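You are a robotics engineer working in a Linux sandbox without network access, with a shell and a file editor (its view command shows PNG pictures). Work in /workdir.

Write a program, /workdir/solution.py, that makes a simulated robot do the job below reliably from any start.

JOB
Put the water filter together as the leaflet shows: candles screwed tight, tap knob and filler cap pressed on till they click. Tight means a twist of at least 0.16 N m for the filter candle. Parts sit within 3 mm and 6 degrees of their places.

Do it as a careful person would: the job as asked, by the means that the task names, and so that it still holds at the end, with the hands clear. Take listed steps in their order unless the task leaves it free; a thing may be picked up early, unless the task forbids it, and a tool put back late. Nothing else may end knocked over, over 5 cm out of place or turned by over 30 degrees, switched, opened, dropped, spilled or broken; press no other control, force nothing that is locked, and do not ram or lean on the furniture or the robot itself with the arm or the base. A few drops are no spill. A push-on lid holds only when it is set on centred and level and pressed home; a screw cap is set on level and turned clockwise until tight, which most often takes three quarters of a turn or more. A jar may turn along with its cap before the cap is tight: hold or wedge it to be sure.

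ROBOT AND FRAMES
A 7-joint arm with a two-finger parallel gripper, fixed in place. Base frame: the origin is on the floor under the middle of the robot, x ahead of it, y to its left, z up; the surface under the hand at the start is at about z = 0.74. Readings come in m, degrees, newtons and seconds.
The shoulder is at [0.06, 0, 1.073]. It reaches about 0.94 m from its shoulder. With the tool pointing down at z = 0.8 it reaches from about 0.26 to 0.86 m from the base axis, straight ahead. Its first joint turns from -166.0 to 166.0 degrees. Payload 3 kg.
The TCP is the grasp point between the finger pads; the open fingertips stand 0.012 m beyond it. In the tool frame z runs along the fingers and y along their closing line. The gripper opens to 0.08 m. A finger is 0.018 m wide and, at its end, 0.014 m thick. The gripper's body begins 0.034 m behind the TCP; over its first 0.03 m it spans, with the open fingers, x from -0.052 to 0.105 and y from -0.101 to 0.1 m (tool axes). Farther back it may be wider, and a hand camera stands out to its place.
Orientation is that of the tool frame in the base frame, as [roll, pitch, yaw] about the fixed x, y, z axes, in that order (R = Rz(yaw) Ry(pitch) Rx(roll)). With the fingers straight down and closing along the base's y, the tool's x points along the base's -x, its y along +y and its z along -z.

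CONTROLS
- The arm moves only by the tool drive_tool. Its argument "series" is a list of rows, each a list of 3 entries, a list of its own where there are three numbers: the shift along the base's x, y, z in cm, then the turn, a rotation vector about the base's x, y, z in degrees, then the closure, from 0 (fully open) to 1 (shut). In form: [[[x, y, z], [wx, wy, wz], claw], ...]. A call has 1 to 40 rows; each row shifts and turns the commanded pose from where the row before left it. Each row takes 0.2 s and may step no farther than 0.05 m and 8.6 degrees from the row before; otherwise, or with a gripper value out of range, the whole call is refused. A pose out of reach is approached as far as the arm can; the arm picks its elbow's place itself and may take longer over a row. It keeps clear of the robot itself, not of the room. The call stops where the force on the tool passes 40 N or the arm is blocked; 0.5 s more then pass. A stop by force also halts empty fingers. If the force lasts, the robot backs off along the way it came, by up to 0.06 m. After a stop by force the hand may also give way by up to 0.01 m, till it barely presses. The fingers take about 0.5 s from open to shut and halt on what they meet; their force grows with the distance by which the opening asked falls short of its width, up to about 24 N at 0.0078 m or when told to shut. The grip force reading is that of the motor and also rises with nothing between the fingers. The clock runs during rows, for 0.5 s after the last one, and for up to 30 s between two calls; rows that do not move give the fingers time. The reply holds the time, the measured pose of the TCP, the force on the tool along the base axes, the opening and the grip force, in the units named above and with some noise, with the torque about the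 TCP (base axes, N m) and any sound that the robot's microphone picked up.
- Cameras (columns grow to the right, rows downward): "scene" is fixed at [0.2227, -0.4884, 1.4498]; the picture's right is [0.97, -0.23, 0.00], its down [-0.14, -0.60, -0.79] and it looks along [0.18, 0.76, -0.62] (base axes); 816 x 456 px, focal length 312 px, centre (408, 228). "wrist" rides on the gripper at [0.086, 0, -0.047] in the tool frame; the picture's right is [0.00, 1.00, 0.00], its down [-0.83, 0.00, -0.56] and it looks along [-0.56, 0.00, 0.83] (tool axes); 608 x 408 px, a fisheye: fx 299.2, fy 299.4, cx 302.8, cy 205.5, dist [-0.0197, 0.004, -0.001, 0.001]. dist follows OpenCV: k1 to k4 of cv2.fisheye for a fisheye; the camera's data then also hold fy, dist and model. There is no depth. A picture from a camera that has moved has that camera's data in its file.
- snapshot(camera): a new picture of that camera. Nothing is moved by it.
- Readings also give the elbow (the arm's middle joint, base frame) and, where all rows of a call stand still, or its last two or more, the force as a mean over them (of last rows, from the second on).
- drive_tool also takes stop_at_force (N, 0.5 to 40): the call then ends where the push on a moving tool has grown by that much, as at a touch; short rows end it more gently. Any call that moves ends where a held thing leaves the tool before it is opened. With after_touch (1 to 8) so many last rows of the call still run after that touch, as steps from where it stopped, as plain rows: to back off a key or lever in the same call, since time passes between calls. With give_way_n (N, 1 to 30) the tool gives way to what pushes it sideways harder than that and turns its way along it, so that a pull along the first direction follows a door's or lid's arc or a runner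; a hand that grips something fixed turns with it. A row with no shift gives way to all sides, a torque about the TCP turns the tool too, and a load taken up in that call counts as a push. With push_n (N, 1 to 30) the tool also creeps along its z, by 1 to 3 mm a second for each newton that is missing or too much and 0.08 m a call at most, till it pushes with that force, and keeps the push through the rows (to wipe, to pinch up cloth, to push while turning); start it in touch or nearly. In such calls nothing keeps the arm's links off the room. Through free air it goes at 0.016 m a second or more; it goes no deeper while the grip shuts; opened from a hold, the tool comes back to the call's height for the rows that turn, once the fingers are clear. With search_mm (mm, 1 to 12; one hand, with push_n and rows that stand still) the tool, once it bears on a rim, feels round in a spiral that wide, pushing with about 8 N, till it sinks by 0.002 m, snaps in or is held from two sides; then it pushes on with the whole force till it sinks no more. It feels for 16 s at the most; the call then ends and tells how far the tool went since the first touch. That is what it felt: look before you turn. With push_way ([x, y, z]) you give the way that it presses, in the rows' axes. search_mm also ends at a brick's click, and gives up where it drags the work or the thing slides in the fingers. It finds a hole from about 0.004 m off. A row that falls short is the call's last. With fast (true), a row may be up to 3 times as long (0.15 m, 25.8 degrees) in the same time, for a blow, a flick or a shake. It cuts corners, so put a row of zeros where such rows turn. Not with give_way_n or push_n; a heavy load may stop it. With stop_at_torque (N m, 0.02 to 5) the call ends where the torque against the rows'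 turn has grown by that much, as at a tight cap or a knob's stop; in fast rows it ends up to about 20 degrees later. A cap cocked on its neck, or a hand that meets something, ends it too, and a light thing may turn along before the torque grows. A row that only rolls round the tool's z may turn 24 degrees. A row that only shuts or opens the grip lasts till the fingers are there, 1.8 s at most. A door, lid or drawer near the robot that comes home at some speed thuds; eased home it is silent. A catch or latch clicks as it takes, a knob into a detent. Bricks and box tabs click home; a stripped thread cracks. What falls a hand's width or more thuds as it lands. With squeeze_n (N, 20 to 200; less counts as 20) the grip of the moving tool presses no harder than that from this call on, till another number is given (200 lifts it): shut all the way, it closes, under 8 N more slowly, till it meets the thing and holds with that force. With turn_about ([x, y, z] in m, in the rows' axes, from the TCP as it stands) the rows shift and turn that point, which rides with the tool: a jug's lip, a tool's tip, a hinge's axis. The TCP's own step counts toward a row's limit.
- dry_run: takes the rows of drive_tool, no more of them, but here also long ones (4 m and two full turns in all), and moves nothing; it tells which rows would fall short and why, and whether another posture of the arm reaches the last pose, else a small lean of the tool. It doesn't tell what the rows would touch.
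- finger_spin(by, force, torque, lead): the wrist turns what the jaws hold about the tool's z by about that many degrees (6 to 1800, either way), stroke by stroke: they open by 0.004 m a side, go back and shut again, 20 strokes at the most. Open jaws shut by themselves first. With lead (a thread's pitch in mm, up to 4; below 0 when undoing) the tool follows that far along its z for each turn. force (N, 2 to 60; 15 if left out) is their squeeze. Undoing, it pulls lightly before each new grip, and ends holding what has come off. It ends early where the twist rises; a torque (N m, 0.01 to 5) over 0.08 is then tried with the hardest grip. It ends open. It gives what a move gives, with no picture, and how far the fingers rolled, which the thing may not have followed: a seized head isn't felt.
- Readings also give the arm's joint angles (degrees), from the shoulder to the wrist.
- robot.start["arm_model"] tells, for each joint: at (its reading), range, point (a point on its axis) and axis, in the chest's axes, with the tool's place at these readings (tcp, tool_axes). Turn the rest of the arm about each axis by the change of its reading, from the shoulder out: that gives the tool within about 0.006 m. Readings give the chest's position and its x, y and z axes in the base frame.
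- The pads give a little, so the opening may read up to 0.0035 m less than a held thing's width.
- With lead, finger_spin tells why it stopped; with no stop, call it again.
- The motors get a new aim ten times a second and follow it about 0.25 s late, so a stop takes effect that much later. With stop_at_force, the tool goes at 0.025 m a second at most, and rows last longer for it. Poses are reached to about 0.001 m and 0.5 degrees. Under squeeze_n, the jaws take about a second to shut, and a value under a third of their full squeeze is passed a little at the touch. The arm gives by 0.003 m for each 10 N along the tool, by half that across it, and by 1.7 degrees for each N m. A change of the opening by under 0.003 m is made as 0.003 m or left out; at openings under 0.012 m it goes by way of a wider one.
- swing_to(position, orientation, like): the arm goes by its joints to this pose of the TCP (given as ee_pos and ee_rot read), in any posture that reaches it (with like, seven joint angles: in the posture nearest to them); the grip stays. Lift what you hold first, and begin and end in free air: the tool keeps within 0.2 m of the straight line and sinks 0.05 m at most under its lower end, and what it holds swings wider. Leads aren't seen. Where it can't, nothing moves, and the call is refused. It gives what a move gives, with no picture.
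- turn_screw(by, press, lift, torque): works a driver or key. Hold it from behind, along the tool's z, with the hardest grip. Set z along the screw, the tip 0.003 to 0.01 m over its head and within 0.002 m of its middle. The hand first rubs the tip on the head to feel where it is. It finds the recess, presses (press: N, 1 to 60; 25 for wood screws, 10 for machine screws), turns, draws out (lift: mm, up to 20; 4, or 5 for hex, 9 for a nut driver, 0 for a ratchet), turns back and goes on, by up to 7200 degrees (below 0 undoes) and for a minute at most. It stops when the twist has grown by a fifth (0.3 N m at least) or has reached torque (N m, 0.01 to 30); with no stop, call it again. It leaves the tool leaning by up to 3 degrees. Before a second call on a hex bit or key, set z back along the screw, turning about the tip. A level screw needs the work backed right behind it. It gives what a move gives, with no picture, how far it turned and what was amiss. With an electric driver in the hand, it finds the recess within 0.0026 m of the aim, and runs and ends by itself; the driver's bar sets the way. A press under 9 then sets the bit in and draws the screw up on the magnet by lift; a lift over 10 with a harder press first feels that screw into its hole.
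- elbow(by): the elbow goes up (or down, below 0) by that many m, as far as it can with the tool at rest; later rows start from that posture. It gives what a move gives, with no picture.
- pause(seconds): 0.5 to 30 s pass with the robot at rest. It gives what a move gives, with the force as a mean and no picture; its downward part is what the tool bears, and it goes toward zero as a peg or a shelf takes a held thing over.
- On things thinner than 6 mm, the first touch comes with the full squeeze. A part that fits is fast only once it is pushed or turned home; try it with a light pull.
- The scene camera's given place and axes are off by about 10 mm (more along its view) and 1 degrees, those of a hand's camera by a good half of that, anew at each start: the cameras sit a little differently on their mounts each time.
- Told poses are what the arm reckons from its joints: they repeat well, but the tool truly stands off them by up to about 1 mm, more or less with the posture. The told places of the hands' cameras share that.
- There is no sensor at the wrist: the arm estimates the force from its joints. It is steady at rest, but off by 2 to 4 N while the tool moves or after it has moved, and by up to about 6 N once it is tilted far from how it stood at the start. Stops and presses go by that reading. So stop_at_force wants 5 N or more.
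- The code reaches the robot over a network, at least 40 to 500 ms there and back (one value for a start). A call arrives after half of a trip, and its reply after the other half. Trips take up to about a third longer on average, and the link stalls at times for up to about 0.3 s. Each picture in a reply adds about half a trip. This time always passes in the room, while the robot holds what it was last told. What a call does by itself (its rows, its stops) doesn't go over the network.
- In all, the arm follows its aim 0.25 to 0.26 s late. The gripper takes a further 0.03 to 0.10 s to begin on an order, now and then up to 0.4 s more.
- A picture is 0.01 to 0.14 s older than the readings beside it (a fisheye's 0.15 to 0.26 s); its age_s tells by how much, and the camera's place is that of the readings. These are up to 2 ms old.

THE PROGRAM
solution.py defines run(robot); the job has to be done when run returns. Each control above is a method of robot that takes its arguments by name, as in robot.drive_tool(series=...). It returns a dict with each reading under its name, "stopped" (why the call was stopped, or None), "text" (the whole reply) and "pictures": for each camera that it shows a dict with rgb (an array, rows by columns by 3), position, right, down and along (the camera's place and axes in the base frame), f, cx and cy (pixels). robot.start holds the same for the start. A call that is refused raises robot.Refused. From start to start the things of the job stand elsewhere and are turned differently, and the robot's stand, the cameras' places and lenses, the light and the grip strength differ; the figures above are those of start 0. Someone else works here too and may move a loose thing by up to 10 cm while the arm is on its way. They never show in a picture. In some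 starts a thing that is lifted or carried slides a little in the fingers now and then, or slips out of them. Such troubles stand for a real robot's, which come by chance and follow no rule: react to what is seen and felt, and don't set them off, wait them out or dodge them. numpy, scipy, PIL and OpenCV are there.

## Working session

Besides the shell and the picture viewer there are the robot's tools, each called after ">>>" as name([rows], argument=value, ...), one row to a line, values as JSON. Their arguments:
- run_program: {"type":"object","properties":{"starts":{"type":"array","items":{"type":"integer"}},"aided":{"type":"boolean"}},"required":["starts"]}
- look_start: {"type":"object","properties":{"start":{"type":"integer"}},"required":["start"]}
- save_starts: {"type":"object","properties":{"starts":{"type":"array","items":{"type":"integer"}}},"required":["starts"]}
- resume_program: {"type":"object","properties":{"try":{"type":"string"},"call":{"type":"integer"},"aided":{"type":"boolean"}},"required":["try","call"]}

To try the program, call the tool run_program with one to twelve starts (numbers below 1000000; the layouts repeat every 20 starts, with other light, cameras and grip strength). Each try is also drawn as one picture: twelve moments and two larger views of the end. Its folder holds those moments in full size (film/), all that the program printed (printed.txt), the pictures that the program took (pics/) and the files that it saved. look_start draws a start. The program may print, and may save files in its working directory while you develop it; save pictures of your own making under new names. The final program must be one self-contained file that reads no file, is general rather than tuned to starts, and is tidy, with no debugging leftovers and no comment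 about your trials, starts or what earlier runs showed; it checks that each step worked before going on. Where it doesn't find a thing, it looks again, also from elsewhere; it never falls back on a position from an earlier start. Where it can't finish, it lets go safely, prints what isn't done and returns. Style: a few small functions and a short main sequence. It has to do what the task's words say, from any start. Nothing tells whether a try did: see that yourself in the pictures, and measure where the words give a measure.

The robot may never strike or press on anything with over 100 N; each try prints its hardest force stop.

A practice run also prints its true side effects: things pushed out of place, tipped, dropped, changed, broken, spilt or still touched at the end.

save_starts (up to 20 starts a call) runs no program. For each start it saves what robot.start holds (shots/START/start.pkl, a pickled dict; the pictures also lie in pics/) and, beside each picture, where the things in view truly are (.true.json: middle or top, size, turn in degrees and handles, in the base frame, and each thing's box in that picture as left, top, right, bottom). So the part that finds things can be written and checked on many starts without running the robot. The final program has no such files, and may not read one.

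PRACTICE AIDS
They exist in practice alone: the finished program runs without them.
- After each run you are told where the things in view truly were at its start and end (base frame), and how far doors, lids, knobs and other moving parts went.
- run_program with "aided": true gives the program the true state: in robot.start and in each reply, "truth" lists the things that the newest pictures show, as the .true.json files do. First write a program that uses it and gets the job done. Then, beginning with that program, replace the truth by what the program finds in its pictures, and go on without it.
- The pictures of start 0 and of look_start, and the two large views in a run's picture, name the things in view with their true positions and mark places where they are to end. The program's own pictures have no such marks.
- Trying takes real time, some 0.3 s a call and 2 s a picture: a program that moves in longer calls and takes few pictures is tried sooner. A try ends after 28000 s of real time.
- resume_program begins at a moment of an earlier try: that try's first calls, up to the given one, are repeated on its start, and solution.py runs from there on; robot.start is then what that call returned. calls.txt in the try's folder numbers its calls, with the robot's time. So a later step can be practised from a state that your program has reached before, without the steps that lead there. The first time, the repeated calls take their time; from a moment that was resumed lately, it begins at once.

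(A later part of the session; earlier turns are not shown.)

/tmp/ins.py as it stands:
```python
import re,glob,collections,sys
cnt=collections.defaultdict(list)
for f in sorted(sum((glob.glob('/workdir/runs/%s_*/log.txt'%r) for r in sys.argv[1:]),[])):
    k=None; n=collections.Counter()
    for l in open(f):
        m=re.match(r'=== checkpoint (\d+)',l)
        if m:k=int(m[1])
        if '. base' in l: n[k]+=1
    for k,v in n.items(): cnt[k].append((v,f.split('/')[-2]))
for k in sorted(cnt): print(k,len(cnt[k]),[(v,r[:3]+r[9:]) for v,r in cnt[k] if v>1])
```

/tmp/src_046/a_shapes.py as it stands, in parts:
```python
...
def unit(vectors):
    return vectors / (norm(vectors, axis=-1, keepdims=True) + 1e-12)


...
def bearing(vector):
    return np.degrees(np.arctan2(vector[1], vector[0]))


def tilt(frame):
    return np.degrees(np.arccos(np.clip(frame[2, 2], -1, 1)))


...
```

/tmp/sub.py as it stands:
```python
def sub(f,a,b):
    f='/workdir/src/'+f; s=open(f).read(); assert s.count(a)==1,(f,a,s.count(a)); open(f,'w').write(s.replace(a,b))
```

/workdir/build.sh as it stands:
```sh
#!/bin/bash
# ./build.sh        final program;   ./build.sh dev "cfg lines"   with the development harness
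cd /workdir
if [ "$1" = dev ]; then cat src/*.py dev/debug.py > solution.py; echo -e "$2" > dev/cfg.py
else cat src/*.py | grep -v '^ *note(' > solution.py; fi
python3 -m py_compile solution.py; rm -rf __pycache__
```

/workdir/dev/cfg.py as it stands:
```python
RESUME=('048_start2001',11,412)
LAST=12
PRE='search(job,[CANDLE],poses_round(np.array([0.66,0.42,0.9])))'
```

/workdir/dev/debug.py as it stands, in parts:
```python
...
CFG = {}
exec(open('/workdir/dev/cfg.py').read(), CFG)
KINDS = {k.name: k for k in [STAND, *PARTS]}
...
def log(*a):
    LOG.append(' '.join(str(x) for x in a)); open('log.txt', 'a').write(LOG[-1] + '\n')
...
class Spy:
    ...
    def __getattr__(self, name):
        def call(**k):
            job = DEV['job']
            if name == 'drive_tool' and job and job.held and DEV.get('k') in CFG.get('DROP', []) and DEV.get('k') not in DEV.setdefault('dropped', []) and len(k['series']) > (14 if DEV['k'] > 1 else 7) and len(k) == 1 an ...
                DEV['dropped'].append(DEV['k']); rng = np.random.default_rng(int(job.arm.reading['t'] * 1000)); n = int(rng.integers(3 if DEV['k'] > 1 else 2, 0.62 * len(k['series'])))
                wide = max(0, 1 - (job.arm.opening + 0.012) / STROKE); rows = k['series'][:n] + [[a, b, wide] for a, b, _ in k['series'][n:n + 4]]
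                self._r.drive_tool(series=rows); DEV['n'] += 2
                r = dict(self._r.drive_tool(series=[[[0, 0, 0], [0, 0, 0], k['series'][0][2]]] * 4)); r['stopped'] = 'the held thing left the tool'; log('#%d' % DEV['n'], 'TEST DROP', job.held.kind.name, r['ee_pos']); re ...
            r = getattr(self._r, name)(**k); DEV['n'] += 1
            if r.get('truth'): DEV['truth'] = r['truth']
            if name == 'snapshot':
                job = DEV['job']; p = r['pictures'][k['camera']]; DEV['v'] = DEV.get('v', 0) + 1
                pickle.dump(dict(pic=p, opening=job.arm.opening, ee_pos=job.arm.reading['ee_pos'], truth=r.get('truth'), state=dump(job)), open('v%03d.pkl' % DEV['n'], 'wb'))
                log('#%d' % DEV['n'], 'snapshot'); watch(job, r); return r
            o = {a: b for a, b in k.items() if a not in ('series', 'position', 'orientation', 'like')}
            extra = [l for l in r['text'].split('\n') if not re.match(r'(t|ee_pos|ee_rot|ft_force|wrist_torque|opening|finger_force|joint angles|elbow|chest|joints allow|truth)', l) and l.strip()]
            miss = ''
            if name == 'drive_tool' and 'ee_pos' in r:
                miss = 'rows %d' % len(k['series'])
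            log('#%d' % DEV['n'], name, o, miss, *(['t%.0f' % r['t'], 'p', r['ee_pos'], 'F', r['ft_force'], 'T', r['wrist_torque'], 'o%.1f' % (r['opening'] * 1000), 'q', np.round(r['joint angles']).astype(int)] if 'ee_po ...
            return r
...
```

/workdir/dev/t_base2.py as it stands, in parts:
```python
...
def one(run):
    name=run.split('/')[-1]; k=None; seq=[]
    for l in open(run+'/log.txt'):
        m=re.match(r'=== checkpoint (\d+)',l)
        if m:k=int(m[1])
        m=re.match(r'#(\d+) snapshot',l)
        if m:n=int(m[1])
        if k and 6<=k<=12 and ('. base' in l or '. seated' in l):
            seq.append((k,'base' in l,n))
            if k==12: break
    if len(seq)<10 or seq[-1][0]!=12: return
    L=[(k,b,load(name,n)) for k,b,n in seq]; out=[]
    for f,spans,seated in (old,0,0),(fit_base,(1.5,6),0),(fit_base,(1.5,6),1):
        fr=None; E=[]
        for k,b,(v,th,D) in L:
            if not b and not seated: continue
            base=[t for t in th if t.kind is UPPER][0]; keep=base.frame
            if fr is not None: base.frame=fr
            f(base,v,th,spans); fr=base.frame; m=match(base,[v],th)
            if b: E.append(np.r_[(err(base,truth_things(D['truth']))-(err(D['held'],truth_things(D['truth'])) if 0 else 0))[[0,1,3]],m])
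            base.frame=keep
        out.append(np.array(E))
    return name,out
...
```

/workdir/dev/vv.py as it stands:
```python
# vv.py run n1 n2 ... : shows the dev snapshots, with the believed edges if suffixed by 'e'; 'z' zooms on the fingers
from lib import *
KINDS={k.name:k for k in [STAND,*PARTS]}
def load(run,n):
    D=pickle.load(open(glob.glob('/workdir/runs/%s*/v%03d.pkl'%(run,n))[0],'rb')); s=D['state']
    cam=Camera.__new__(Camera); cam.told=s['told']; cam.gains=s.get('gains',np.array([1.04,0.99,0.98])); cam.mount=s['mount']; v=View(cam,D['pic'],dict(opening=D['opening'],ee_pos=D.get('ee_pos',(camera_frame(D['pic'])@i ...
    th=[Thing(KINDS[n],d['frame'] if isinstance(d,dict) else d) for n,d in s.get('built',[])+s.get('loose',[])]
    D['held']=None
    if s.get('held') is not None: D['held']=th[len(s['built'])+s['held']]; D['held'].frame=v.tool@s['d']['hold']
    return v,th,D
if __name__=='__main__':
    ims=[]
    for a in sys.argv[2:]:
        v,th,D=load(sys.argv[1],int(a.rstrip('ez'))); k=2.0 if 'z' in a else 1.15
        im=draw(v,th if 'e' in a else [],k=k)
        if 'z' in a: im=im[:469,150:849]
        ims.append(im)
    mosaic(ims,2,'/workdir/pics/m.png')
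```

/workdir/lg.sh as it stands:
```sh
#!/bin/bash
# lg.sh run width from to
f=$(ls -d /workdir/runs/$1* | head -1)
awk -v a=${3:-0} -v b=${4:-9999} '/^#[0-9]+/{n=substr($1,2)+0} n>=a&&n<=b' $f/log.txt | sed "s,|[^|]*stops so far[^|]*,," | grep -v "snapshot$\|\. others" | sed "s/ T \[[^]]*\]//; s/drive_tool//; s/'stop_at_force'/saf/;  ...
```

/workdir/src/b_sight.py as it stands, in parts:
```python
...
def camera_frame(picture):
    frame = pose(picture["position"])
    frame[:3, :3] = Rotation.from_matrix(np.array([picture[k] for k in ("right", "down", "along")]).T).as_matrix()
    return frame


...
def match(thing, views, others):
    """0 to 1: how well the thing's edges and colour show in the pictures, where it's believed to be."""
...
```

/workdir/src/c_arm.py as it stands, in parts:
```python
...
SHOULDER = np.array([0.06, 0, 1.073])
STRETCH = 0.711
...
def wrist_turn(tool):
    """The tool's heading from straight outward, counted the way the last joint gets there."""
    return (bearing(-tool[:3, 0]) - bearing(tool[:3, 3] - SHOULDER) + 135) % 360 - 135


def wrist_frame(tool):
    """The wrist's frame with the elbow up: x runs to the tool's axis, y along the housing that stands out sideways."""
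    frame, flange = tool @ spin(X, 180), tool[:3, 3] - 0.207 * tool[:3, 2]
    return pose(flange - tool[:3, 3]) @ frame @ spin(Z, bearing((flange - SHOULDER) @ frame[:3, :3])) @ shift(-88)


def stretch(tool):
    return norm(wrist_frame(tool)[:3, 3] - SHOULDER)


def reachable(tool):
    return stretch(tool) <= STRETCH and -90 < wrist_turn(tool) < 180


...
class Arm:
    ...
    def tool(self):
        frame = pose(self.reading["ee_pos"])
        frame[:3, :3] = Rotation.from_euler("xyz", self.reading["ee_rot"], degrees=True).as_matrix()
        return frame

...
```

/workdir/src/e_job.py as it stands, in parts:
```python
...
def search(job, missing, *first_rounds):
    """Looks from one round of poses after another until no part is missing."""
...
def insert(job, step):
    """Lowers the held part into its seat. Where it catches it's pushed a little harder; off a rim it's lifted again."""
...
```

```bash
cd /workdir; python3 - <<'E'
exec(open('/tmp/sub.py').read())
sub('c_arm.py','''def reachable(tool):
    return stretch(tool) <= STRETCH and -90 < wrist_turn(tool) < 180
''','''def wrist_bend(tool):
    """How far the fingers point below the line from the elbow to the wrist, with the elbow up."""
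    way = wrist_frame(tool)[:3, 3] - SHOULDER
    forearm = np.arcsin(unit(way)[2]) - np.arccos(min((way @ way + 0.0476) / (0.786 * norm(way)), 1))
    return np.degrees(forearm) - bearing([tool[:3, 2] @ unit(way * [1, 1, 0]), tool[2, 2]])


def reachable(tool):
    return stretch(tool) <= STRETCH and -90 < wrist_turn(tool) < 180 and wrist_bend(tool) > -14
''')
E
cd dev; cat > /tmp/t_q6.py <<'E'
import sys; sys.path.insert(0,'/workdir/dev')
from vv import *
import re
R=[]
for f in sorted(glob.glob('/workdir/runs/04[6-9]_*/log.txt')):
    q=None
    for l in open(f):
        m=re.search(r' q \[(.*?)\]',l)
        if m:q=np.array(m[1].split(),int)
        m=re.match(r'#(\d+) snapshot',l)
        if m and q is not None and (q[5]<12 or abs(q[4])>45 or abs(q[2])>40):
            D=pickle.load(open(f.replace('log.txt','v%03d.pkl'%int(m[1])),'rb')); tool=camera_frame(D['pic'])@inv(D['state']['told'])
            R.append((round(wrist_bend(tool)-12),q.tolist(),f.split('/')[-2][:3]+f.split('/')[-2][-4:],m[1],round(180-tilt(tool))))
R.sort()
seen=set()
for r in R:
    k=(r[0]//4,r[2])
    if k not in seen and (r[0]<0 or abs(r[1][4])>45 or abs(r[1][2])>40): seen.add(k); print(*r)
E
python3 /tmp/t_q6.py | head -40
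```

```text
-62 [-56, 78, 62, 141, -164, 48, -87] 0492001 633 50
-55 [-60, 71, 71, 146, -154, 47, -90] 0492001 770 50
-22 [105, 37, -58, 144, -44, -24, 73] 0461039 72 33
-21 [0, 28, 47, 136, -114, 24, 111] 0482019 74 32
-21 [17, 24, 30, 133, -115, 17, 118] 0461019 78 32
-21 [18, 24, 28, 133, -116, 16, 118] 0461059 62 32
-20 [0, 28, 47, 136, -113, 24, 112] 0461019 82 32
-20 [1, 27, 46, 135, -113, 22, 111] 0461059 66 32
-4 [46, 27, 3, 144, 8, -4, -11] 0461024 46 12
-4 [57, 29, -5, 142, -16, -3, 23] 0461019 25 12
-3 [2, 27, -6, 144, -11, -3, 20] 0482009 46 12
-3 [2, 27, -5, 144, -5, -3, 14] 0461029 44 12
-3 [45, 27, 2, 144, -5, -3, -1] 0482004 44 12
-3 [47, 27, 1, 144, 0, -3, -2] 0482003 85 12
-3 [57, 29, -4, 142, -10, -3, 17] 0482019 25 12
-2 [49, 28, -2, 141, 10, -2, -7] 0482002 42 12
-2 [51, 28, -4, 142, -9, -1, 18] 0461039 42 12
-2 [53, 28, -8, 142, -11, -2, 28] 0461030 40 12
-2 [58, 30, -6, 139, -23, -1, 34] 0461021 30 12
-2 [61, 30, -7, 140, -15, -2, 28] 0482001 26 12
-2 [63, 29, -7, 141, -10, -2, 25] 0461023 25 12
-1 [46, 28, 0, 141, 3, -1, -2] 0461022 42 12
-1 [47, 28, -4, 141, -10, -1, 18] 0482006 43 12
-1 [48, 28, -4, 141, -16, -1, 23] 0461059 41 12
-1 [50, 28, -4, 141, 0, -1, 9] 0461026 43 12
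-1 [62, 30, -2, 138, -25, 0, 30] 0482000 26 12
42 [34, 61, 58, 95, -59, 60, -13] 0461059 71 0
45 [33, 58, 59, 95, -56, 62, -14] 0461059 74 0
49 [31, 55, 63, 95, -54, 65, -15] 0461059 68 0
70 [34, 69, -7, 59, 55, 80, 49] 0492001 485 50
74 [35, 60, -9, 65, 55, 84, 51] 0492001 483 50
```

```bash
cd /workdir; ./lg.sh 046_start1019 150 68 90 | grep -v "^ \. \(joint\|confirm\)"; grep "^#7[0-9] \|^#8[0-9] " runs/046_start1019/log.txt | grep -o "^#[0-9]*\|q \[[^]]*\]" | tr '\n' ' ' | sed 's/  */ /g'
```

```text
#68 {} t138 p [0.4364, 0.4953, 0.8244] F [0.1, 0.0, -1.0] o77.4 
=== checkpoint 2 call 68 cpu 25
#69 {} t146 p [0.7458, 0.5358, 0.8656] F [0.0, -1.0, -2.3] o77.4 
#71 {saf: 6} t152 p [0.7479, 0.5382, 0.7868] F [0.1, 0.3, -1.4] o77.4 
#72 {saf: 6} t154 p [0.7481, 0.5371, 0.7874] F [1.5, -1.0, -1.4] o77.4 
#74 {} t157 p [0.7477, 0.5372, 0.7875] F [1.2, -1.1, -1.5] o55.0 
#75 {} t158 p [0.7483, 0.5372, 0.8177] F [-0.1, -0.9, -3.6] o55.0 
 . load 0 1.3 px 0.00 cover m0.75 S [189.4 140.5 30.4] up [0. -0.] yaw 5.8 H [25.7 0. 41.5] err [0.3 0.2 -1.1] tilt 0
#77 {} t165 p [0.3768, 0.4146, 0.8279] F [-0.2, -1.4, -2.1] o55.0 
 . load 0 0.3 px 0.00 cover m0.75 S [13.7 -208.8 40.5] up [-0.2 -0.1] yaw 0.2 H [25.7 0.1 41.7] err [-0. -0.5 -1.] tilt 0
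#79 {saf: 5} t169 p [0.3765, 0.4136, 0.788] F [0.0, -0.1, -2.6] o55.0  11: FORCE
#80 {} t170 p [0.3762, 0.4129, 0.788] F [0.5, 0.2, -1.7] o61.1 
#81 {} t172 p [0.376, 0.4133, 0.8378] F [-0.2, -0.1, -2.2] o61.1 
#83 {} t178 p [0.1763, 0.6619, 0.8975] F [-0.2, 0.4, -0.5] o27.2 
#84 swing_to {} t181 p [0.1763, 0.6602, 0.9574] F [-0.8, -0.1, -2.2] o27.2 
#85 {} t183 p [0.1758, 0.6601, 0.8972] F [0.6, 0.7, -0.7] o27.2 
#87 {saf: 6} t189 p [0.1758, 0.66, 0.8226] F [-0.4, -0.1, -0.6] o27.2 
#89 {} t191 p [0.1759, 0.66, 0.8226] F [-0.6, -0.5, -1.2] o2.9 
#90 {} t193 p [0.1756, 0.66, 0.8525] F [-0.9, 0.9, -4.2] o2.9 
#70 #71 q [34 77 8 48 -8 24 0] #72 q [34 76 7 48 -8 24 0] #73 #74 q [34 76 7 48 -9 24 0] #75 q [34 72 7 53 -9 24 1] #76 #77 q [ 17 24 30 133 -115 17 118] #78 #79 q [ 6 35 41 132 -123 27 118] #80 q [ 6 35 41 132 -122 27 119] #81 q [ 0 28 47 136 -113 24 112] #82 #83 q [ 31 55 63 95 -54 64 -16] #84 q [ 87 28 -8 97 5 55 -47] #85 q [ 86 33 -7 99 5 49 -47] #86 #87 q [ 86 40 -7 99 6 42 -48] #88 #89 q [ 86 40 -6 99 6 42 -48] 
```

```bash
cd /workdir; ./build.sh dev "RESUME=('048_start2001',11,412)\nLAST=12\nPRE='search(job,[CANDLE],poses_round(np.array([0.66,0.42,0.9])))'"
```

```text
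(no output)
```

>>> resume_program(try="048_start2001", call=412, aided=true)

```text
start 2001: the program ran to its end; ended at 1444 s after 145 calls; force stops 0; side effects: none; picture: runs/050_start2001/film.png
truly, at the start (base frame, m): drip dish middle [0.325, 0.451, 0.747], turned -48.0 degrees; drip grid middle [0.442, 0.384, 0.749], turned -32.0 degrees; clear lower tank middle [0.202, 0.695, 0.79], turned -60.0 degrees; mineral cartridge middle [0.269, 0.528, 0.778], turned -43.0 degrees; blue upper tank middle [0.34, 0.826, 0.778], turned -60.0 degrees; red sealing washer middle [0.533, 0.342, 0.744], turned -39.0 degrees; red sealing washer middle [0.627, 0.328, 0.744], turned -36.0 degrees; red sealing washer middle [0.663, 0.272, 0.744], turned -69.0 degrees; filter cover middle [0.794, 0.438, 0.762], turned -57.0 degrees; green filler sieve middle [0.484, 0.292, 0.755], turned -41.0 degrees; blue tap knob middle [0.65, 0.166, 0.749], turned -58.0 degrees; filter candle middle [0.605, 0.388, 0.777], turned -50.0 degrees; filter candle middle [0.695, 0.358, 0.777], turned -25.0 degrees; filter candle middle [0.767, 0.303, 0.777], turned -69.0 degrees; blue filler cap middle [0.552, 0.246, 0.754], turned -45.0 degrees
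truly, at the end (base frame, m): drip dish middle [0.447, 0.504, 0.754], turned -45.0 degrees; drip grid middle [0.448, 0.504, 0.76], turned -45.0 degrees; clear lower tank middle [0.494, 0.551, 0.874], turned -45.0 degrees; mineral cartridge middle [0.515, 0.573, 0.866], turned -67.0 degrees; blue upper tank middle [0.514, 0.573, 0.95], turned -44.0 degrees; filter cover middle [0.728, 0.296, 0.762], turned -45.0 degrees; green filler sieve middle [0.167, 0.646, 0.755], turned -12.0 degrees; blue tap knob middle [0.447, 0.503, 0.871], turned 43.0 degrees; filter candle middle [0.514, 0.573, 0.961], turned -51.0 degrees; filter candle middle [0.471, 0.615, 0.961], turned -6.0 degrees; filter candle middle [0.558, 0.531, 0.961], turned 98.0 degrees; blue filler cap middle [0.654, 0.179, 0.754], turned -165.0 degrees
DONE
```

```bash
cd /workdir; grep "\. \(found\|load\|MISHAP\|TRUE\|gone\|seated\)\|left the tool" runs/050_start2001/log.txt | sed 's/ H \[[^]]*\]//; s/  */ /g; s/\[ /[/g; s/ T \[[^]]*\]//; s/ q \[[^]]*\]//' | cut -c1-130 | grep candle | head -30
```

```text
 . found filter candle candle m0.78 S [132.8 -53.3 20.6] up [-1.3 57.3] yaw -84.9 err [0.6 -0.5 0.9] tilt 91
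 . load 0 0.5 px 0.00 candle m0.37 S [131.8 -52.9 49.9] up [-1.4 57.3] yaw -82.7 err [0.2 -0.5 0.2] tilt 91
 . load 0 1.7 px 0.00 candle m0.46 S [220.1 -188.6 57.9] up [-15.5 -55.1] yaw 163.5 err [1. 0.3 0.3] tilt 91
 . found filter candle candle m0.77 S [213.1 -187.8 20.4] up [-14.4 -55.4] yaw 78.4 err [0. 0.1 0.5] tilt 91
 . load 0 1.1 px 0.00 candle m0.67 S [212.2 -187.7 51.2] up [-14.4 -55.4] yaw 71.9 err [0.5 -0.2 0.2] tilt 91
 . load 0 0.9 px 0.00 candle m0.76 S [-175.2 -197.4 47.3] up [11.4 -16.7] yaw -55.2 err [-0.1 -0.4 0.9] tilt 21
 . found filter candle candle m0.74 S [-175.5 -196.7 0. ] up [-0. -0.] yaw -0.0 err [0.6 0.1 -0. ] tilt 0
 . load 0 0.6 px 0.00 candle m0.66 S [-175.7 -197.3 30.4] up [-0.3 0.3] yaw 0.0 err [0. 0.1 0.4] tilt 0
 . load 0 0.3 px 0.00 candle m0.61 S [57.4 1.1 224.6] up [0.1 0. ] yaw -19.4 err [0.3 0.5 0.6] tilt 1
 . load 0 0.2 px 0.00 candle m0.65 S [58.2 1.6 198.8] up [-0.1 -0.2] yaw -19.4 err [0. 0.2 0.8] tilt 0
 . seated [0.5 0.4 -0. ] 0.6 candle m0.67 S [58.6 1.7 188.8] up [-0.6 -0.2] yaw 0.6 err [0.1 1.3 -0.2] tilt 0
 . seated [0.4 -1. 0.2] 0.4 candle m0.64 S [59. 0.7 184.2] up [-0.4 -0.1] yaw 0.6 err [-0.2 0.2 0.2] tilt 0
```

```bash
cd /workdir; sed -i "s/0.62 \* len(k\['series'\])/CFG.get('UPTO', 0.62) * len(k['series'])/" dev/debug.py; ./build.sh dev "DROP=[4,9,10,11]\nUPTO=0.45\nLAST=12"
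```

```text
(no output)
```

>>> run_program(starts=[2008,2010,2011,2012,2013,2014,2015,2016,2017,2018], aided=true)

```text
start 2008: the program ran to its end; ended at 1003 s after 379 calls; force stops 0; side effects: wf cage was dropped, not set down; wf candle was dropped, not set down; wf candle was dropped, not set down; wf candle was dropped, not set down; picture: runs/051_start2008/film.png
truly, at the start (base frame, m): drip dish middle [0.291, 0.5, 0.747], turned -42.0 degrees; drip grid middle [0.373, 0.419, 0.749], turned -33.0 degrees; clear lower tank middle [0.206, 0.681, 0.79], turned -39.0 degrees; mineral cartridge middle [0.317, 0.59, 0.778], turned -63.0 degrees; blue upper tank middle [0.4, 0.793, 0.778], turned -71.0 degrees; red sealing washer middle [0.546, 0.33, 0.744], turned -49.0 degrees; red sealing washer middle [0.507, 0.271, 0.744], turned -13.0 degrees; red sealing washer middle [0.617, 0.317, 0.744], turned -21.0 degrees; filter cover middle [0.762, 0.395, 0.762], turned -36.0 degrees; green filler sieve middle [0.441, 0.336, 0.755], turned -58.0 degrees; blue tap knob middle [0.625, 0.193, 0.749], turned -42.0 degrees; filter candle middle [0.573, 0.416, 0.777], turned -43.0 degrees; filter candle middle [0.618, 0.46, 0.777], turned -61.0 degrees; filter candle middle [0.701, 0.299, 0.777], turned -61.0 degrees; blue filler cap middle [0.557, 0.226, 0.754], turned -46.0 degrees; filter stand middle [0.488, 0.545, 0.785], turned -45.0 degrees
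truly, at the end (base frame, m): drip dish middle [0.447, 0.505, 0.754], turned -45.0 degrees; drip grid middle [0.447, 0.505, 0.76], turned -45.0 degrees; clear lower tank middle [0.494, 0.551, 0.874], turned -45.0 degrees; mineral cartridge middle [0.514, 0.573, 0.866], turned -96.0 degrees; blue upper tank middle [0.515, 0.572, 0.95], turned -46.0 degrees; filter cover middle [0.762, 0.395, 0.762], turned -36.0 degrees; green filler sieve middle [0.441, 0.336, 0.755], turned -58.0 degrees; blue tap knob middle [0.446, 0.504, 0.871], turned 77.0 degrees; filter candle middle [0.557, 0.529, 0.961], turned -64.0 degrees; filter candle middle [0.473, 0.615, 0.961], turned -102.0 degrees; filter candle middle [0.515, 0.572, 0.961], turned -52.0 degrees; blue filler cap middle [0.557, 0.226, 0.754], turned -46.0 degrees; filter stand middle [0.488, 0.545, 0.785], turned -45.0 degrees
DONE

start 2010: the program ran to its end; ended at 1068 s after 390 calls; force stops 0; side effects: wf cage was dropped, not set down; wf candle was dropped, not set down; wf candle was dropped, not set down; wf candle was dropped, not set down; picture: runs/051_start2010/film.png
truly, at the start (base frame, m): drip dish middle [0.33, 0.451, 0.747], turned -50.0 degrees; drip grid middle [0.42, 0.358, 0.749], turned -61.0 degrees; clear lower tank middle [0.178, 0.674, 0.79], turned -39.0 degrees; mineral cartridge middle [0.258, 0.535, 0.778], turned -21.0 degrees; blue upper tank middle [0.407, 0.808, 0.778], turned -66.0 degrees; red sealing washer middle [0.583, 0.373, 0.744], turned -42.0 degrees; red sealing washer middle [0.619, 0.298, 0.744], turned -48.0 degrees; red sealing washer middle [0.709, 0.27, 0.744], turned -73.0 degrees; filter cover middle [0.761, 0.474, 0.762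], turned -46.0 degrees; green filler sieve middle [0.499, 0.304, 0.755], turned -40.0 degrees; blue tap knob middle [0.682, 0.155, 0.749], turned -71.0 degrees; filter candle middle [0.602, 0.436, 0.777], turned -35.0 degrees; filter candle middle [0.665, 0.342, 0.777], turned -42.0 degrees; filter candle middle [0.761, 0.32, 0.777], turned -36.0 degrees; blue filler cap middle [0.545, 0.227, 0.754], turned -49.0 degrees; filter stand middle [0.488, 0.544, 0.785], turned -45.0 degrees
truly, at the end (base frame, m): drip dish middle [0.447, 0.504, 0.754], turned -45.0 degrees; drip grid middle [0.446, 0.503, 0.76], turned -45.0 degrees; clear lower tank middle [0.494, 0.551, 0.874], turned -45.0 degrees; mineral cartridge middle [0.515, 0.572, 0.866], turned -41.0 degrees; blue upper tank middle [0.515, 0.572, 0.95], turned -46.0 degrees; filter cover middle [0.761, 0.474, 0.762], turned -46.0 degrees; green filler sieve middle [0.499, 0.304, 0.755], turned -40.0 degrees; blue tap knob middle [0.446, 0.504, 0.871], turned 40.0 degrees; filter candle middle [0.473, 0.615, 0.961], turned 167.0 degrees; filter candle middle [0.515, 0.572, 0.961], turned -27.0 degrees; filter candle middle [0.557, 0.529, 0.961], turned 50.0 degrees; blue filler cap middle [0.545, 0.227, 0.754], turned -49.0 degrees; filter stand middle [0.488, 0.544, 0.785], turned -45.0 degrees
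DONE

start 2011: the program ran to its end; ended at 1096 s after 405 calls; force stops 0; side effects: wf candle was dropped, not set down; wf cage was dropped, not set down; wf candle was dropped, not set down; picture: runs/051_start2011/film.png
truly, at the start (base frame, m): drip dish middle [0.337, 0.47, 0.747], turned -40.0 degrees; drip grid middle [0.43, 0.405, 0.749], turned -46.0 degrees; clear lower tank middle [0.183, 0.679, 0.79], turned -40.0 degrees; mineral cartridge middle [0.275, 0.548, 0.778], turned -33.0 degrees; blue upper tank middle [0.419, 0.823, 0.778], turned -21.0 degrees; red sealing washer middle [0.532, 0.343, 0.744], turned -32.0 degrees; red sealing washer middle [0.58, 0.319, 0.744], turned -46.0 degrees; red sealing washer middle [0.739, 0.266, 0.744], turned -36.0 degrees; filter cover middle [0.782, 0.397, 0.762], turned -37.0 degrees; green filler sieve middle [0.465, 0.32, 0.755], turned -48.0 degrees; blue tap knob middle [0.661, 0.196, 0.749], turned -72.0 degrees; filter candle middle [0.593, 0.384, 0.777], turned -54.0 degrees; filter candle middle [0.67, 0.507, 0.777], turned -18.0 degrees; filter candle middle [0.687, 0.306, 0.777], turned -77.0 degrees; blue filler cap middle [0.545, 0.243, 0.754], turned -75.0 degrees
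truly, at the end (base frame, m): drip dish middle [0.448, 0.504, 0.754], turned -45.0 degrees; drip grid middle [0.448, 0.504, 0.76], turned -44.0 degrees; clear lower tank middle [0.494, 0.551, 0.874], turned -44.0 degrees; mineral cartridge middle [0.516, 0.573, 0.866], turned 8.0 degrees; blue upper tank middle [0.515, 0.572, 0.95], turned -44.0 degrees; filter cover middle [0.782, 0.397, 0.762], turned -37.0 degrees; green filler sieve middle [0.465, 0.32, 0.755], turned -48.0 degrees; blue tap knob middle [0.448, 0.503, 0.871], turned 39.0 degrees; filter candle middle [0.515, 0.572, 0.961], turned -53.0 degrees; filter candle middle [0.559, 0.53, 0.961], turned 173.0 degrees; blue filler cap middle [0.545, 0.243, 0.754], turned -75.0 degrees
DONE

start 2012: the program ran to its end; ended at 1228 s after 463 calls; force stops 0; side effects: wf cage was dropped, not set down; wf candle was dropped, not set down; wf candle was dropped, not set down; picture: runs/051_start2012/film.png
truly, at the start (base frame, m): drip dish middle [0.335, 0.482, 0.747], turned -38.0 degrees; drip grid middle [0.407, 0.381, 0.749], turned -23.0 degrees; clear lower tank middle [0.231, 0.689, 0.79], turned -42.0 degrees; mineral cartridge middle [0.247, 0.52, 0.778], turned -34.0 degrees; blue upper tank middle [0.398, 0.83, 0.778], turned -17.0 degrees; red sealing washer middle [0.562, 0.369, 0.744], turned -47.0 degrees; red sealing washer middle [0.713, 0.312, 0.744], turned -23.0 degrees; red sealing washer middle [0.594, 0.298, 0.744], turned -74.0 degrees; filter cover middle [0.727, 0.461, 0.762], turned -48.0 degrees; green filler sieve middle [0.483, 0.297, 0.755], turned -37.0 degrees; blue tap knob middle [0.683, 0.174, 0.749], turned -70.0 degrees; filter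 candle middle [0.588, 0.432, 0.777], turned -34.0 degrees; filter candle middle [0.635, 0.349, 0.777], turned -76.0 degrees; filter candle middle [0.735, 0.245, 0.777], turned -66.0 degrees; blue filler cap middle [0.54, 0.238, 0.754], turned -43.0 degrees; filter stand middle [0.488, 0.545, 0.785], turned -45.0 degrees
truly, at the end (base frame, m): drip dish middle [0.446, 0.504, 0.754], turned -45.0 degrees; drip grid middle [0.446, 0.505, 0.76], turned -45.0 degrees; clear lower tank middle [0.494, 0.55, 0.874], turned -45.0 degrees; mineral cartridge middle [0.516, 0.572, 0.866], turned 156.0 degrees; blue upper tank middle [0.514, 0.572, 0.95], turned -45.0 degrees; filter cover middle [0.727, 0.461, 0.762], turned -48.0 degrees; green filler sieve middle [0.483, 0.297, 0.755], turned -37.0 degrees; blue tap knob middle [0.446, 0.503, 0.871], turned -90.0 degrees; filter candle middle [0.472, 0.614, 0.961], turned 42.0 degrees; filter candle middle [0.514, 0.572, 0.961], turned -66.0 degrees; filter candle middle [0.557, 0.529, 0.961], turned -61.0 degrees; blue filler cap middle [0.54, 0.238, 0.754], turned -43.0 degrees; filter stand middle [0.488, 0.545, 0.785], turned -45.0 degrees
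DONE

start 2013: the program ran to its end; ended at 1073 s after 406 calls; force stops 0; side effects: wf candle was dropped, not set down; wf candle was dropped, not set down; wf candle was dropped, not set down; wf cage was dropped, not set down; picture: runs/051_start2013/film.png
truly, at the start (base frame, m): drip dish middle [0.327, 0.476, 0.747], turned -38.0 degrees; drip grid middle [0.393, 0.407, 0.749], turned -43.0 degrees; clear lower tank middle [0.2, 0.694, 0.79], turned -58.0 degrees; mineral cartridge middle [0.26, 0.531, 0.778], turned -40.0 degrees; blue upper tank middle [0.43, 0.808, 0.778], turned -48.0 degrees; red sealing washer middle [0.547, 0.356, 0.744], turned -38.0 degrees; red sealing washer middle [0.679, 0.298, 0.744], turned -31.0 degrees; red sealing washer middle [0.634, 0.238, 0.744], turned -52.0 degrees; filter cover middle [0.719, 0.43, 0.762], turned -40.0 degrees; green filler sieve middle [0.485, 0.304, 0.755], turned -73.0 degrees; blue tap knob middle [0.698, 0.222, 0.749], turned -20.0 degrees; filter candle middle [0.572, 0.411, 0.777], turned -37.0 degrees; filter candle middle [0.628, 0.355, 0.777], turned -29.0 degrees; filter candle middle [0.752, 0.258, 0.777], turned -39.0 degrees; blue filler cap middle [0.543, 0.227, 0.754], turned -53.0 degrees
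truly, at the end (base frame, m): drip dish middle [0.446, 0.504, 0.754], turned -45.0 degrees; drip grid middle [0.446, 0.503, 0.76], turned -46.0 degrees; clear lower tank middle [0.493, 0.551, 0.874], turned -45.0 degrees; mineral cartridge middle [0.514, 0.573, 0.866], turned -66.0 degrees; blue upper tank middle [0.514, 0.572, 0.95], turned -45.0 degrees; filter cover middle [0.719, 0.43, 0.762], turned -40.0 degrees; green filler sieve middle [0.485, 0.304, 0.755], turned -73.0 degrees; blue tap knob middle [0.446, 0.504, 0.871], turned 39.0 degrees; filter candle middle [0.514, 0.572, 0.961], turned -49.0 degrees; filter candle middle [0.556, 0.529, 0.961], turned -130.0 degrees; blue filler cap middle [0.543, 0.227, 0.754], turned -53.0 degrees
DONE

start 2014: the program ran to its end; ended at 1073 s after 392 calls; force stops 0; side effects: wf candle was dropped, not set down; wf candle was dropped, not set down; wf cage was dropped, not set down; picture: runs/051_start2014/film.png
truly, at the start (base frame, m): drip dish middle [0.328, 0.478, 0.747], turned -40.0 degrees; drip grid middle [0.402, 0.394, 0.749], turned -60.0 degrees; clear lower tank middle [0.193, 0.695, 0.79], turned -54.0 degrees; mineral cartridge middle [0.267, 0.534, 0.778], turned -55.0 degrees; blue upper tank middle [0.373, 0.813, 0.778], turned -65.0 degrees; red sealing washer middle [0.519, 0.369, 0.744], turned -40.0 degrees; red sealing washer middle [0.583, 0.394, 0.744], turned -44.0 degrees; red sealing washer middle [0.667, 0.232, 0.744], turned -46.0 degrees; filter cover middle [0.774, 0.376, 0.762], turned -52.0 degrees; green filler sieve middle [0.483, 0.304, 0.755], turned -43.0 degrees; blue tap knob middle [0.722, 0.197, 0.749], turned -52.0 degrees; filter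 candle middle [0.62, 0.455, 0.777], turned -28.0 degrees; filter candle middle [0.644, 0.351, 0.777], turned -35.0 degrees; filter candle middle [0.71, 0.289, 0.777], turned -41.0 degrees; blue filler cap middle [0.552, 0.248, 0.754], turned -35.0 degrees
truly, at the end (base frame, m): drip dish middle [0.447, 0.504, 0.754], turned -45.0 degrees; drip grid middle [0.448, 0.504, 0.76], turned -45.0 degrees; clear lower tank middle [0.494, 0.55, 0.874], turned -45.0 degrees; mineral cartridge middle [0.515, 0.571, 0.866], turned -74.0 degrees; blue upper tank middle [0.516, 0.571, 0.95], turned -46.0 degrees; filter cover middle [0.774, 0.376, 0.762], turned -52.0 degrees; green filler sieve middle [0.483, 0.304, 0.755], turned -43.0 degrees; blue tap knob middle [0.447, 0.503, 0.871], turned 47.0 degrees; filter candle middle [0.516, 0.571, 0.961], turned -65.0 degrees; filter candle middle [0.558, 0.528, 0.961], turned -54.0 degrees; filter candle middle [0.474, 0.614, 0.961], turned -22.0 degrees; blue filler cap middle [0.552, 0.248, 0.754], turned -35.0 degrees
DONE

start 2015: the program ran to its end; ended at 1103 s after 387 calls; force stops 0; side effects: wf candle was dropped, not set down; wf cage was dropped, not set down; wf candle was dropped, not set down; wf candle was dropped, not set down; picture: runs/051_start2015/film.png
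truly, at the start (base frame, m): drip dish middle [0.359, 0.472, 0.747], turned -44.0 degrees; drip grid middle [0.416, 0.359, 0.749], turned -53.0 degrees; clear lower tank middle [0.276, 0.65, 0.79], turned -46.0 degrees; mineral cartridge middle [0.23, 0.533, 0.778], turned -30.0 degrees; blue upper tank middle [0.367, 0.842, 0.778], turned -47.0 degrees; red sealing washer middle [0.557, 0.362, 0.744], turned -34.0 degrees; red sealing washer middle [0.585, 0.305, 0.744], turned -65.0 degrees; red sealing washer middle [0.662, 0.245, 0.744], turned -57.0 degrees; filter cover middle [0.766, 0.419, 0.762], turned -55.0 degrees; green filler sieve middle [0.493, 0.3, 0.755], turned -42.0 degrees; blue tap knob middle [0.614, 0.198, 0.749], turned -31.0 degrees; filter candle middle [0.605, 0.41, 0.777], turned -60.0 degrees; filter candle middle [0.66, 0.359, 0.777], turned -63.0 degrees; filter candle middle [0.737, 0.28, 0.777], turned -29.0 degrees; blue filler cap middle [0.55, 0.238, 0.754], turned -33.0 degrees; filter stand middle [0.488, 0.545, 0.785], turned -45.0 degrees
truly, at the end (base frame, m): drip dish middle [0.446, 0.503, 0.754], turned -45.0 degrees; drip grid middle [0.446, 0.502, 0.76], turned -45.0 degrees; clear lower tank middle [0.494, 0.551, 0.874], turned -45.0 degrees; mineral cartridge middle [0.515, 0.573, 0.866], turned -12.0 degrees; blue upper tank middle [0.516, 0.572, 0.95], turned -46.0 degrees; filter cover middle [0.766, 0.419, 0.762], turned -55.0 degrees; green filler sieve middle [0.493, 0.3, 0.755], turned -42.0 degrees; blue tap knob middle [0.446, 0.504, 0.871], turned 69.0 degrees; filter candle middle [0.474, 0.615, 0.961], turned -80.0 degrees; filter candle middle [0.516, 0.572, 0.961], turned -52.0 degrees; filter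 candle middle [0.558, 0.529, 0.961], turned 96.0 degrees; blue filler cap middle [0.55, 0.238, 0.754], turned -33.0 degrees; filter stand middle [0.488, 0.545, 0.785], turned -45.0 degrees
DONE

start 2016: the program ran to its end; ended at 1103 s after 418 calls; force stops 0; side effects: wf candle was dropped, not set down; wf candle was dropped, not set down; wf candle was dropped, not set down; picture: runs/051_start2016/film.png
truly, at the start (base frame, m): drip dish middle [0.34, 0.463, 0.747], turned -51.0 degrees; drip grid middle [0.437, 0.373, 0.749], turned -52.0 degrees; clear lower tank middle [0.205, 0.704, 0.79], turned -44.0 degrees; mineral cartridge middle [0.255, 0.558, 0.778], turned -47.0 degrees; blue upper tank middle [0.339, 0.842, 0.778], turned -19.0 degrees; red sealing washer middle [0.534, 0.359, 0.744], turned -42.0 degrees; red sealing washer middle [0.617, 0.459, 0.744], turned -7.0 degrees; red sealing washer middle [0.683, 0.232, 0.744], turned -23.0 degrees; filter cover middle [0.772, 0.387, 0.762], turned -36.0 degrees; green filler sieve middle [0.492, 0.308, 0.755], turned -45.0 degrees; blue tap knob middle [0.741, 0.185, 0.749], turned -57.0 degrees; filter candle middle [0.594, 0.38, 0.777], turned -50.0 degrees; filter candle middle [0.66, 0.346, 0.777], turned -15.0 degrees; filter candle middle [0.741, 0.269, 0.777], turned -29.0 degrees; blue filler cap middle [0.556, 0.232, 0.754], turned -41.0 degrees
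truly, at the end (base frame, m): drip dish middle [0.447, 0.504, 0.754], turned -45.0 degrees; drip grid middle [0.447, 0.504, 0.76], turned -45.0 degrees; clear lower tank middle [0.494, 0.551, 0.874], turned -45.0 degrees; mineral cartridge middle [0.516, 0.573, 0.866], turned -67.0 degrees; blue upper tank middle [0.516, 0.572, 0.95], turned -46.0 degrees; filter cover middle [0.229, 0.711, 0.762], turned -45.0 degrees; green filler sieve middle [0.492, 0.308, 0.755], turned -45.0 degrees; blue tap knob middle [0.446, 0.504, 0.871], turned 53.0 degrees; filter candle middle [0.474, 0.615, 0.961], turned -71.0 degrees; filter candle middle [0.516, 0.572, 0.961], turned -6.0 degrees; filter candle middle [0.558, 0.529, 0.961], turned 9.0 degrees; blue filler cap middle [0.556, 0.232, 0.754], turned -41.0 degrees
DONE

start 2017: the program ran to its end; ended at 1122 s after 396 calls; force stops 0; side effects: wf cage was dropped, not set down; wf candle was dropped, not set down; wf candle was dropped, not set down; picture: runs/051_start2017/film.png
truly, at the start (base frame, m): drip dish middle [0.35, 0.472, 0.747], turned -36.0 degrees; drip grid middle [0.437, 0.385, 0.749], turned -49.0 degrees; clear lower tank middle [0.209, 0.717, 0.79], turned -42.0 degrees; mineral cartridge middle [0.253, 0.545, 0.778], turned -68.0 degrees; blue upper tank middle [0.373, 0.801, 0.778], turned -55.0 degrees; red sealing washer middle [0.524, 0.364, 0.744], turned -75.0 degrees; red sealing washer middle [0.581, 0.329, 0.744], turned -43.0 degrees; red sealing washer middle [0.678, 0.303, 0.744], turned -21.0 degrees; filter cover middle [0.756, 0.458, 0.762], turned -39.0 degrees; green filler sieve middle [0.492, 0.303, 0.755], turned -46.0 degrees; blue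 tap knob middle [0.629, 0.188, 0.749], turned -53.0 degrees; filter candle middle [0.594, 0.429, 0.777], turned -57.0 degrees; filter candle middle [0.637, 0.377, 0.777], turned -61.0 degrees; filter candle middle [0.722, 0.237, 0.777], turned -27.0 degrees; blue filler cap middle [0.566, 0.218, 0.754], turned -44.0 degrees
truly, at the end (base frame, m): drip dish middle [0.447, 0.503, 0.754], turned -45.0 degrees; drip grid middle [0.447, 0.504, 0.76], turned -45.0 degrees; clear lower tank middle [0.494, 0.551, 0.874], turned -45.0 degrees; mineral cartridge middle [0.515, 0.573, 0.866], turned -164.0 degrees; blue upper tank middle [0.515, 0.572, 0.95], turned -46.0 degrees; filter cover middle [0.756, 0.458, 0.762], turned -39.0 degrees; green filler sieve middle [0.492, 0.303, 0.755], turned -46.0 degrees; blue tap knob middle [0.446, 0.504, 0.871], turned 39.0 degrees; filter candle middle [0.515, 0.572, 0.961], turned -97.0 degrees; filter candle middle [0.557, 0.529, 0.961], turned 93.0 degrees; blue filler cap middle [0.566, 0.218, 0.754], turned -44.0 degrees
DONE

start 2018: the program ran to its end; ended at 1153 s after 364 calls; force stops 0; side effects: wf candle was dropped, not set down; wf cage was dropped, not set down; wf candle was dropped, not set down; picture: runs/051_start2018/film.png
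truly, at the start (base frame, m): drip dish middle [0.335, 0.477, 0.747], turned -66.0 degrees; drip grid middle [0.437, 0.388, 0.749], turned -42.0 degrees; clear lower tank middle [0.201, 0.675, 0.79], turned -61.0 degrees; mineral cartridge middle [0.256, 0.536, 0.778], turned -49.0 degrees; blue upper tank middle [0.351, 0.816, 0.778], turned -43.0 degrees; red sealing washer middle [0.52, 0.365, 0.744], turned -59.0 degrees; red sealing washer middle [0.7, 0.313, 0.744], turned -52.0 degrees; red sealing washer middle [0.613, 0.283, 0.744], turned -28.0 degrees; filter cover middle [0.72, 0.428, 0.762], turned -45.0 degrees; green filler sieve middle [0.483, 0.308, 0.755], turned -45.0 degrees; blue tap knob middle [0.631, 0.16, 0.749], turned -52.0 degrees; filter candle middle [0.594, 0.417, 0.777], turned -46.0 degrees; filter candle middle [0.646, 0.349, 0.777], turned -62.0 degrees; filter candle middle [0.72, 0.243, 0.777], turned -33.0 degrees; blue filler cap middle [0.558, 0.244, 0.754], turned -46.0 degrees
truly, at the end (base frame, m): drip dish middle [0.447, 0.504, 0.754], turned -45.0 degrees; drip grid middle [0.447, 0.504, 0.76], turned -45.0 degrees; clear lower tank middle [0.494, 0.551, 0.874], turned -45.0 degrees; mineral cartridge middle [0.515, 0.573, 0.866], turned -60.0 degrees; blue upper tank middle [0.515, 0.572, 0.95], turned -46.0 degrees; filter cover middle [0.72, 0.428, 0.762], turned -45.0 degrees; green filler sieve middle [0.483, 0.308, 0.755], turned -45.0 degrees; blue tap knob middle [0.446, 0.504, 0.871], turned 18.0 degrees; filter candle middle [0.557, 0.529, 0.961], turned -67.0 degrees; filter candle middle [0.474, 0.615, 0.961], turned -42.0 degrees; filter candle middle [0.515, 0.572, 0.961], turned 77.0 degrees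; blue filler cap middle [0.558, 0.244, 0.754], turned -46.0 degrees
DONE
```

```bash
cd /workdir; for f in runs/051_*; do echo -n "$(basename $f) "; awk '/TEST DROP/{printf "| %s ", $5} /\. found/{printf "%s/%s ", $NF, ($0 ~ /m0\.[0-4]/ ? "x":"")} /MISHAP/{m++} END{print " mishaps",m}' $f/log.txt | sed 's/^[^|]*//; s,/ , ,g'; done; python3 /tmp/ins.py 048 051 | grep -v '\[\]'
```

```text
051_start2008 | cartridge 0 | candle 0 | candle 0 | candle 0  mishaps 5
051_start2010 | cartridge 0 | candle 0 91 0 | candle 0 | candle 0  mishaps 5
051_start2011 | cartridge 90 0 | candle 91 91 0 | candle 0 | candle 0  mishaps 4
051_start2012 | cartridge 90 90 0 0 | candle 91 91 0 | candle 0 | candle 0  mishaps 5
051_start2013 | cartridge 0 | candle 0 | candle 0 0 | candle 0 91 0  mishaps 6
051_start2014 | cartridge 0 | candle 0 0 | candle 0 | candle 0  mishaps 4
051_start2015 | cartridge 0 0 | candle 0 | candle 0 | candle 0  mishaps 5
051_start2016 | cartridge 0 | candle 0 0 | candle 0 | candle 0  mishaps 5
051_start2017 | cartridge 90 0 | candle 0 | candle 0 | candle 0  mishaps 4
051_start2018 | cartridge 0 | candle 0 | candle 0 | candle 0  mishaps 4
5 16 [(7, '0482001')]
```

```bash
cd /workdir; awk '/checkpoint 5 /{p=1} /checkpoint 6 /{p=0} p' runs/048_start2001/log.txt | grep "\. \(base\|in\|load\|found\|MISHAP\|seated\)" | sed 's/  */ /g; s/\[ /[/g' | cut -c1-170 | sed -n '1,24p;40,60p'
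```

```text
 . load 0 2.1 px -0.57 tank m0.39 S [-301.1 66.8 41.7] up [-2.6 -11.5] yaw -14.9 H [6.8 -46.4 61.1] err [0.4 1.2 0.9] tilt 12
 . MISHAP tank m0.00 S [-298.6 61.9 251.5] up [-2.8 -11.5] yaw -14.9 H [6.8 -46.5 61.1] err [-28.4 -23. 250.6] tilt 0
 . found upper tank tank m0.76 S [-297.2 90.9 0. ] up [0. -0.] yaw -21.8 H [49.8 -94.5 190.1] err [-0.2 0.6 -0. ] tilt 0
 . load 1 11.3 px 0.18 tank m0.42 S [-299.1 115.8 54.1] up [-5.4 -23.2] yaw -20.4 H [9.3 -46.6 66.2] err [-2.4 6.3 0.6] tilt 24
 . load 0 0.3 px 0.00 tank m0.58 S [0.5 -0.2 211.3] up [0.1 -0.1] yaw -0.3 H [9.2 -46.6 66.4] err [-5. 4.7 0.3] tilt 1
 . base tank m0.77 S [-0.5 -0.1 84. ] up [0. 0.] yaw -0.0 H [35.9 -47.3 190.8] err [0.3 0.4 0. ] tilt 0
 . load 0 0.6 px 0.00 tank m0.59 S [-0.1 -0.2 186. ] up [-0.3 -0.1] yaw -0.2 H [9.1 -46.6 66.3] err [-4.6 5.4 -0. ] tilt 1
 . in [0. -0.2 11.7] tank m0.00 S [0.1 0.2 184. ] up [-0.2 -0.4] yaw -0.2 H [9.2 -46.7 66.2] err [-5.2 5.3 -0. ] tilt 0
 . load 0 1.1 px 0.00 tank m0.58 S [1.1 0.2 210.3] up [-0.6 -0.1] yaw -0.2 H [9.3 -46.5 66.4] err [-5.6 4.9 0.3] tilt 1
 . base tank m0.75 S [-0.4 -0.1 84. ] up [0. 0.] yaw -0.0 H [34.3 -46.6 190.2] err [0.3 0.4 0. ] tilt 0
 . load 0 1.0 px 0.00 tank m0.58 S [0.5 -0.3 185.8] up [-0.4 0. ] yaw -0.2 H [9.5 -46.6 66.3] err [-5.2 4.9 -0.2] tilt 1
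 . in [0.1 -0.2 10.9] tank m0.00 S [-0.2 -0.1 183. ] up [0.1 -0.1] yaw -0.2 H [9.2 -46.7 66.2] err [-5.4 5.3 -0. ] tilt 1
 . load 0 3.8 px 0.00 tank m0.58 S [2.1 -0.7 211. ] up [-1.5 0. ] yaw -0.2 H [10.4 -46.6 66.2] err [-4.9 5.1 -0. ] tilt 1
 . base tank m0.77 S [-0.3 -0.1 84. ] up [0. 0.] yaw 0.1 H [35.1 -48. 190.8] err [0.5 0.3 0. ] tilt 0
 . load 0 0.3 px 0.00 tank m0.57 S [0.9 -0.2 186.1] up [-0.1 -0.1] yaw -0.2 H [10.3 -46.6 66.2] err [-5.7 5.6 0.1] tilt 1
 . in [-0.1 0.6 10.2] tank m0.00 S [0.7 0.2 182.1] up [-0.3 0.1] yaw 0.3 H [10.3 -46.7 66.1] err [-5.7 6.1 0.1] tilt 2
 . load 0 5.8 px 0.00 tank m0.57 S [4.3 0.4 210.6] up [-2.3 -0.2] yaw -0.2 H [12.3 -46.6 65.9] err [-5. 5.5 0.6] tilt 2
 . base tank m0.75 S [-0.3 -0.1 84. ] up [0. 0.] yaw 0.1 H [37.7 -46.6 190. ] err [0.5 0.3 0. ] tilt 0
 . load 0 0.6 px 0.00 tank m0.57 S [-2.2 -0.5 186.2] up [0. 0.2] yaw 0.3 H [12.2 -46.5 65.9] err [-6. 5.6 0.2] tilt 1
 . in [-0.3 -0.1 11.7] tank m0.00 S [-1.4 -0.2 183.7] up [-0.4 -0.1] yaw 0.2 H [12.2 -46.8 65.8] err [-5.6 6.3 0.7] tilt 1
 . load 0 1.2 px 0.00 tank m0.57 S [-0.4 -1. 210.1] up [-0.4 -0.1] yaw -0.1 H [12.6 -46.6 65.9] err [-5.4 6. 0.1] tilt 1
 . base tank m0.76 S [-0.3 -0.1 84. ] up [0. 0.] yaw 0.1 H [47.2 -48.2 187.1] err [0.5 0.3 0. ] tilt 0
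 . load 0 1.2 px 0.00 tank m0.59 S [0. 0.8 186.3] up [-0.3 0.3] yaw 0.3 H [12.7 -46.5 65.8] err [-5.6 6.1 0.3] tilt 1
 . in [0.6 -0.3 11.4] tank m0.00 S [0.5 1.8 183.6] up [-0.2 -0.3] yaw 0.2 H [12.2 -46.8 65.8] err [-5.7 5.2 0.6] tilt 1
```

```bash
cd /workdir; n=$(awk '/snapshot/{n=substr($1,2)} /load 1 11.3/{print n}' runs/048_start2001/log.txt); echo $n; ./lg.sh 048_start2001 170 $((n-7)) $((n+3)); cd dev; python3 vv.py 048_start2001 ${n}e $((n+2))e $((n+3))e 2>/dev/null || python3 vv.py 048_start2001 ${n}e $((n+2))e 2>/dev/null || python3 vv.py 048_start2001 ${n}e $((n+4))e
```

```text
191
 . confirm rival 0.45 tank m0.62 S [-303.9 93.7 0.] up [0. -0.] yaw -21.9 H [12.4 -15.7 79.2] err [-3. 7.4 -0.] tilt 0
#185 {saf: 6} t406 p [0.3258, 0.8326, 0.805] F [-0.4, 1.0, -0.3] o31.1 
 . confirm rival 0.35 tank m0.70 S [-302.5 93.2 0.] up [0. -0.] yaw -21.8 H [20.1 -16.1 75.4] err [-2.3 6. -0.] tilt 0
#187 {saf: 6} t408 p [0.3265, 0.8304, 0.8064] F [-1.6, 0.1, 0.3] o31.1 
 . confirm rival 0.41 tank m0.50 S [-303.5 93.7 0.] up [0. -0.] yaw -21.9 H [16.9 -15.3 77.9] err [-2.7 7. -0.] tilt 0
#189 {} t411 p [0.3263, 0.8299, 0.8054] F [0.5, 1.2, -0.1] o3.0 
#190 {} t413 p [0.3258, 0.8298, 0.8357] F [-1.7, 1.6, -2.8] o3.0 
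 . load 1 11.3 px 0.18 tank m0.42 S [-299.1 115.8 54.1] up [-5.4 -23.2] yaw -20.4 H [9.3 -46.6 66.2] err [-2.4 6.3 0.6] tilt 24
#192 {} t419 p [0.487, 0.5354, 1.0183] F [-1.0, -1.8, -0.7] o3.0 
 . load 0 0.3 px 0.00 tank m0.58 S [0.5 -0.2 211.3] up [0.1 -0.1] yaw -0.3 H [9.2 -46.6 66.4] err [-5. 4.7 0.3] tilt 1
 . base tank m0.77 S [-0.5 -0.1 84.] up [0. 0.] yaw -0.0 H [35.9 -47.3 190.8] err [0.3 0.4 0.] tilt 0
#194 {saf: 6} t422 p [0.4869, 0.5358, 0.9934] F [0.1, -0.2, -1.0] o3.0 
```

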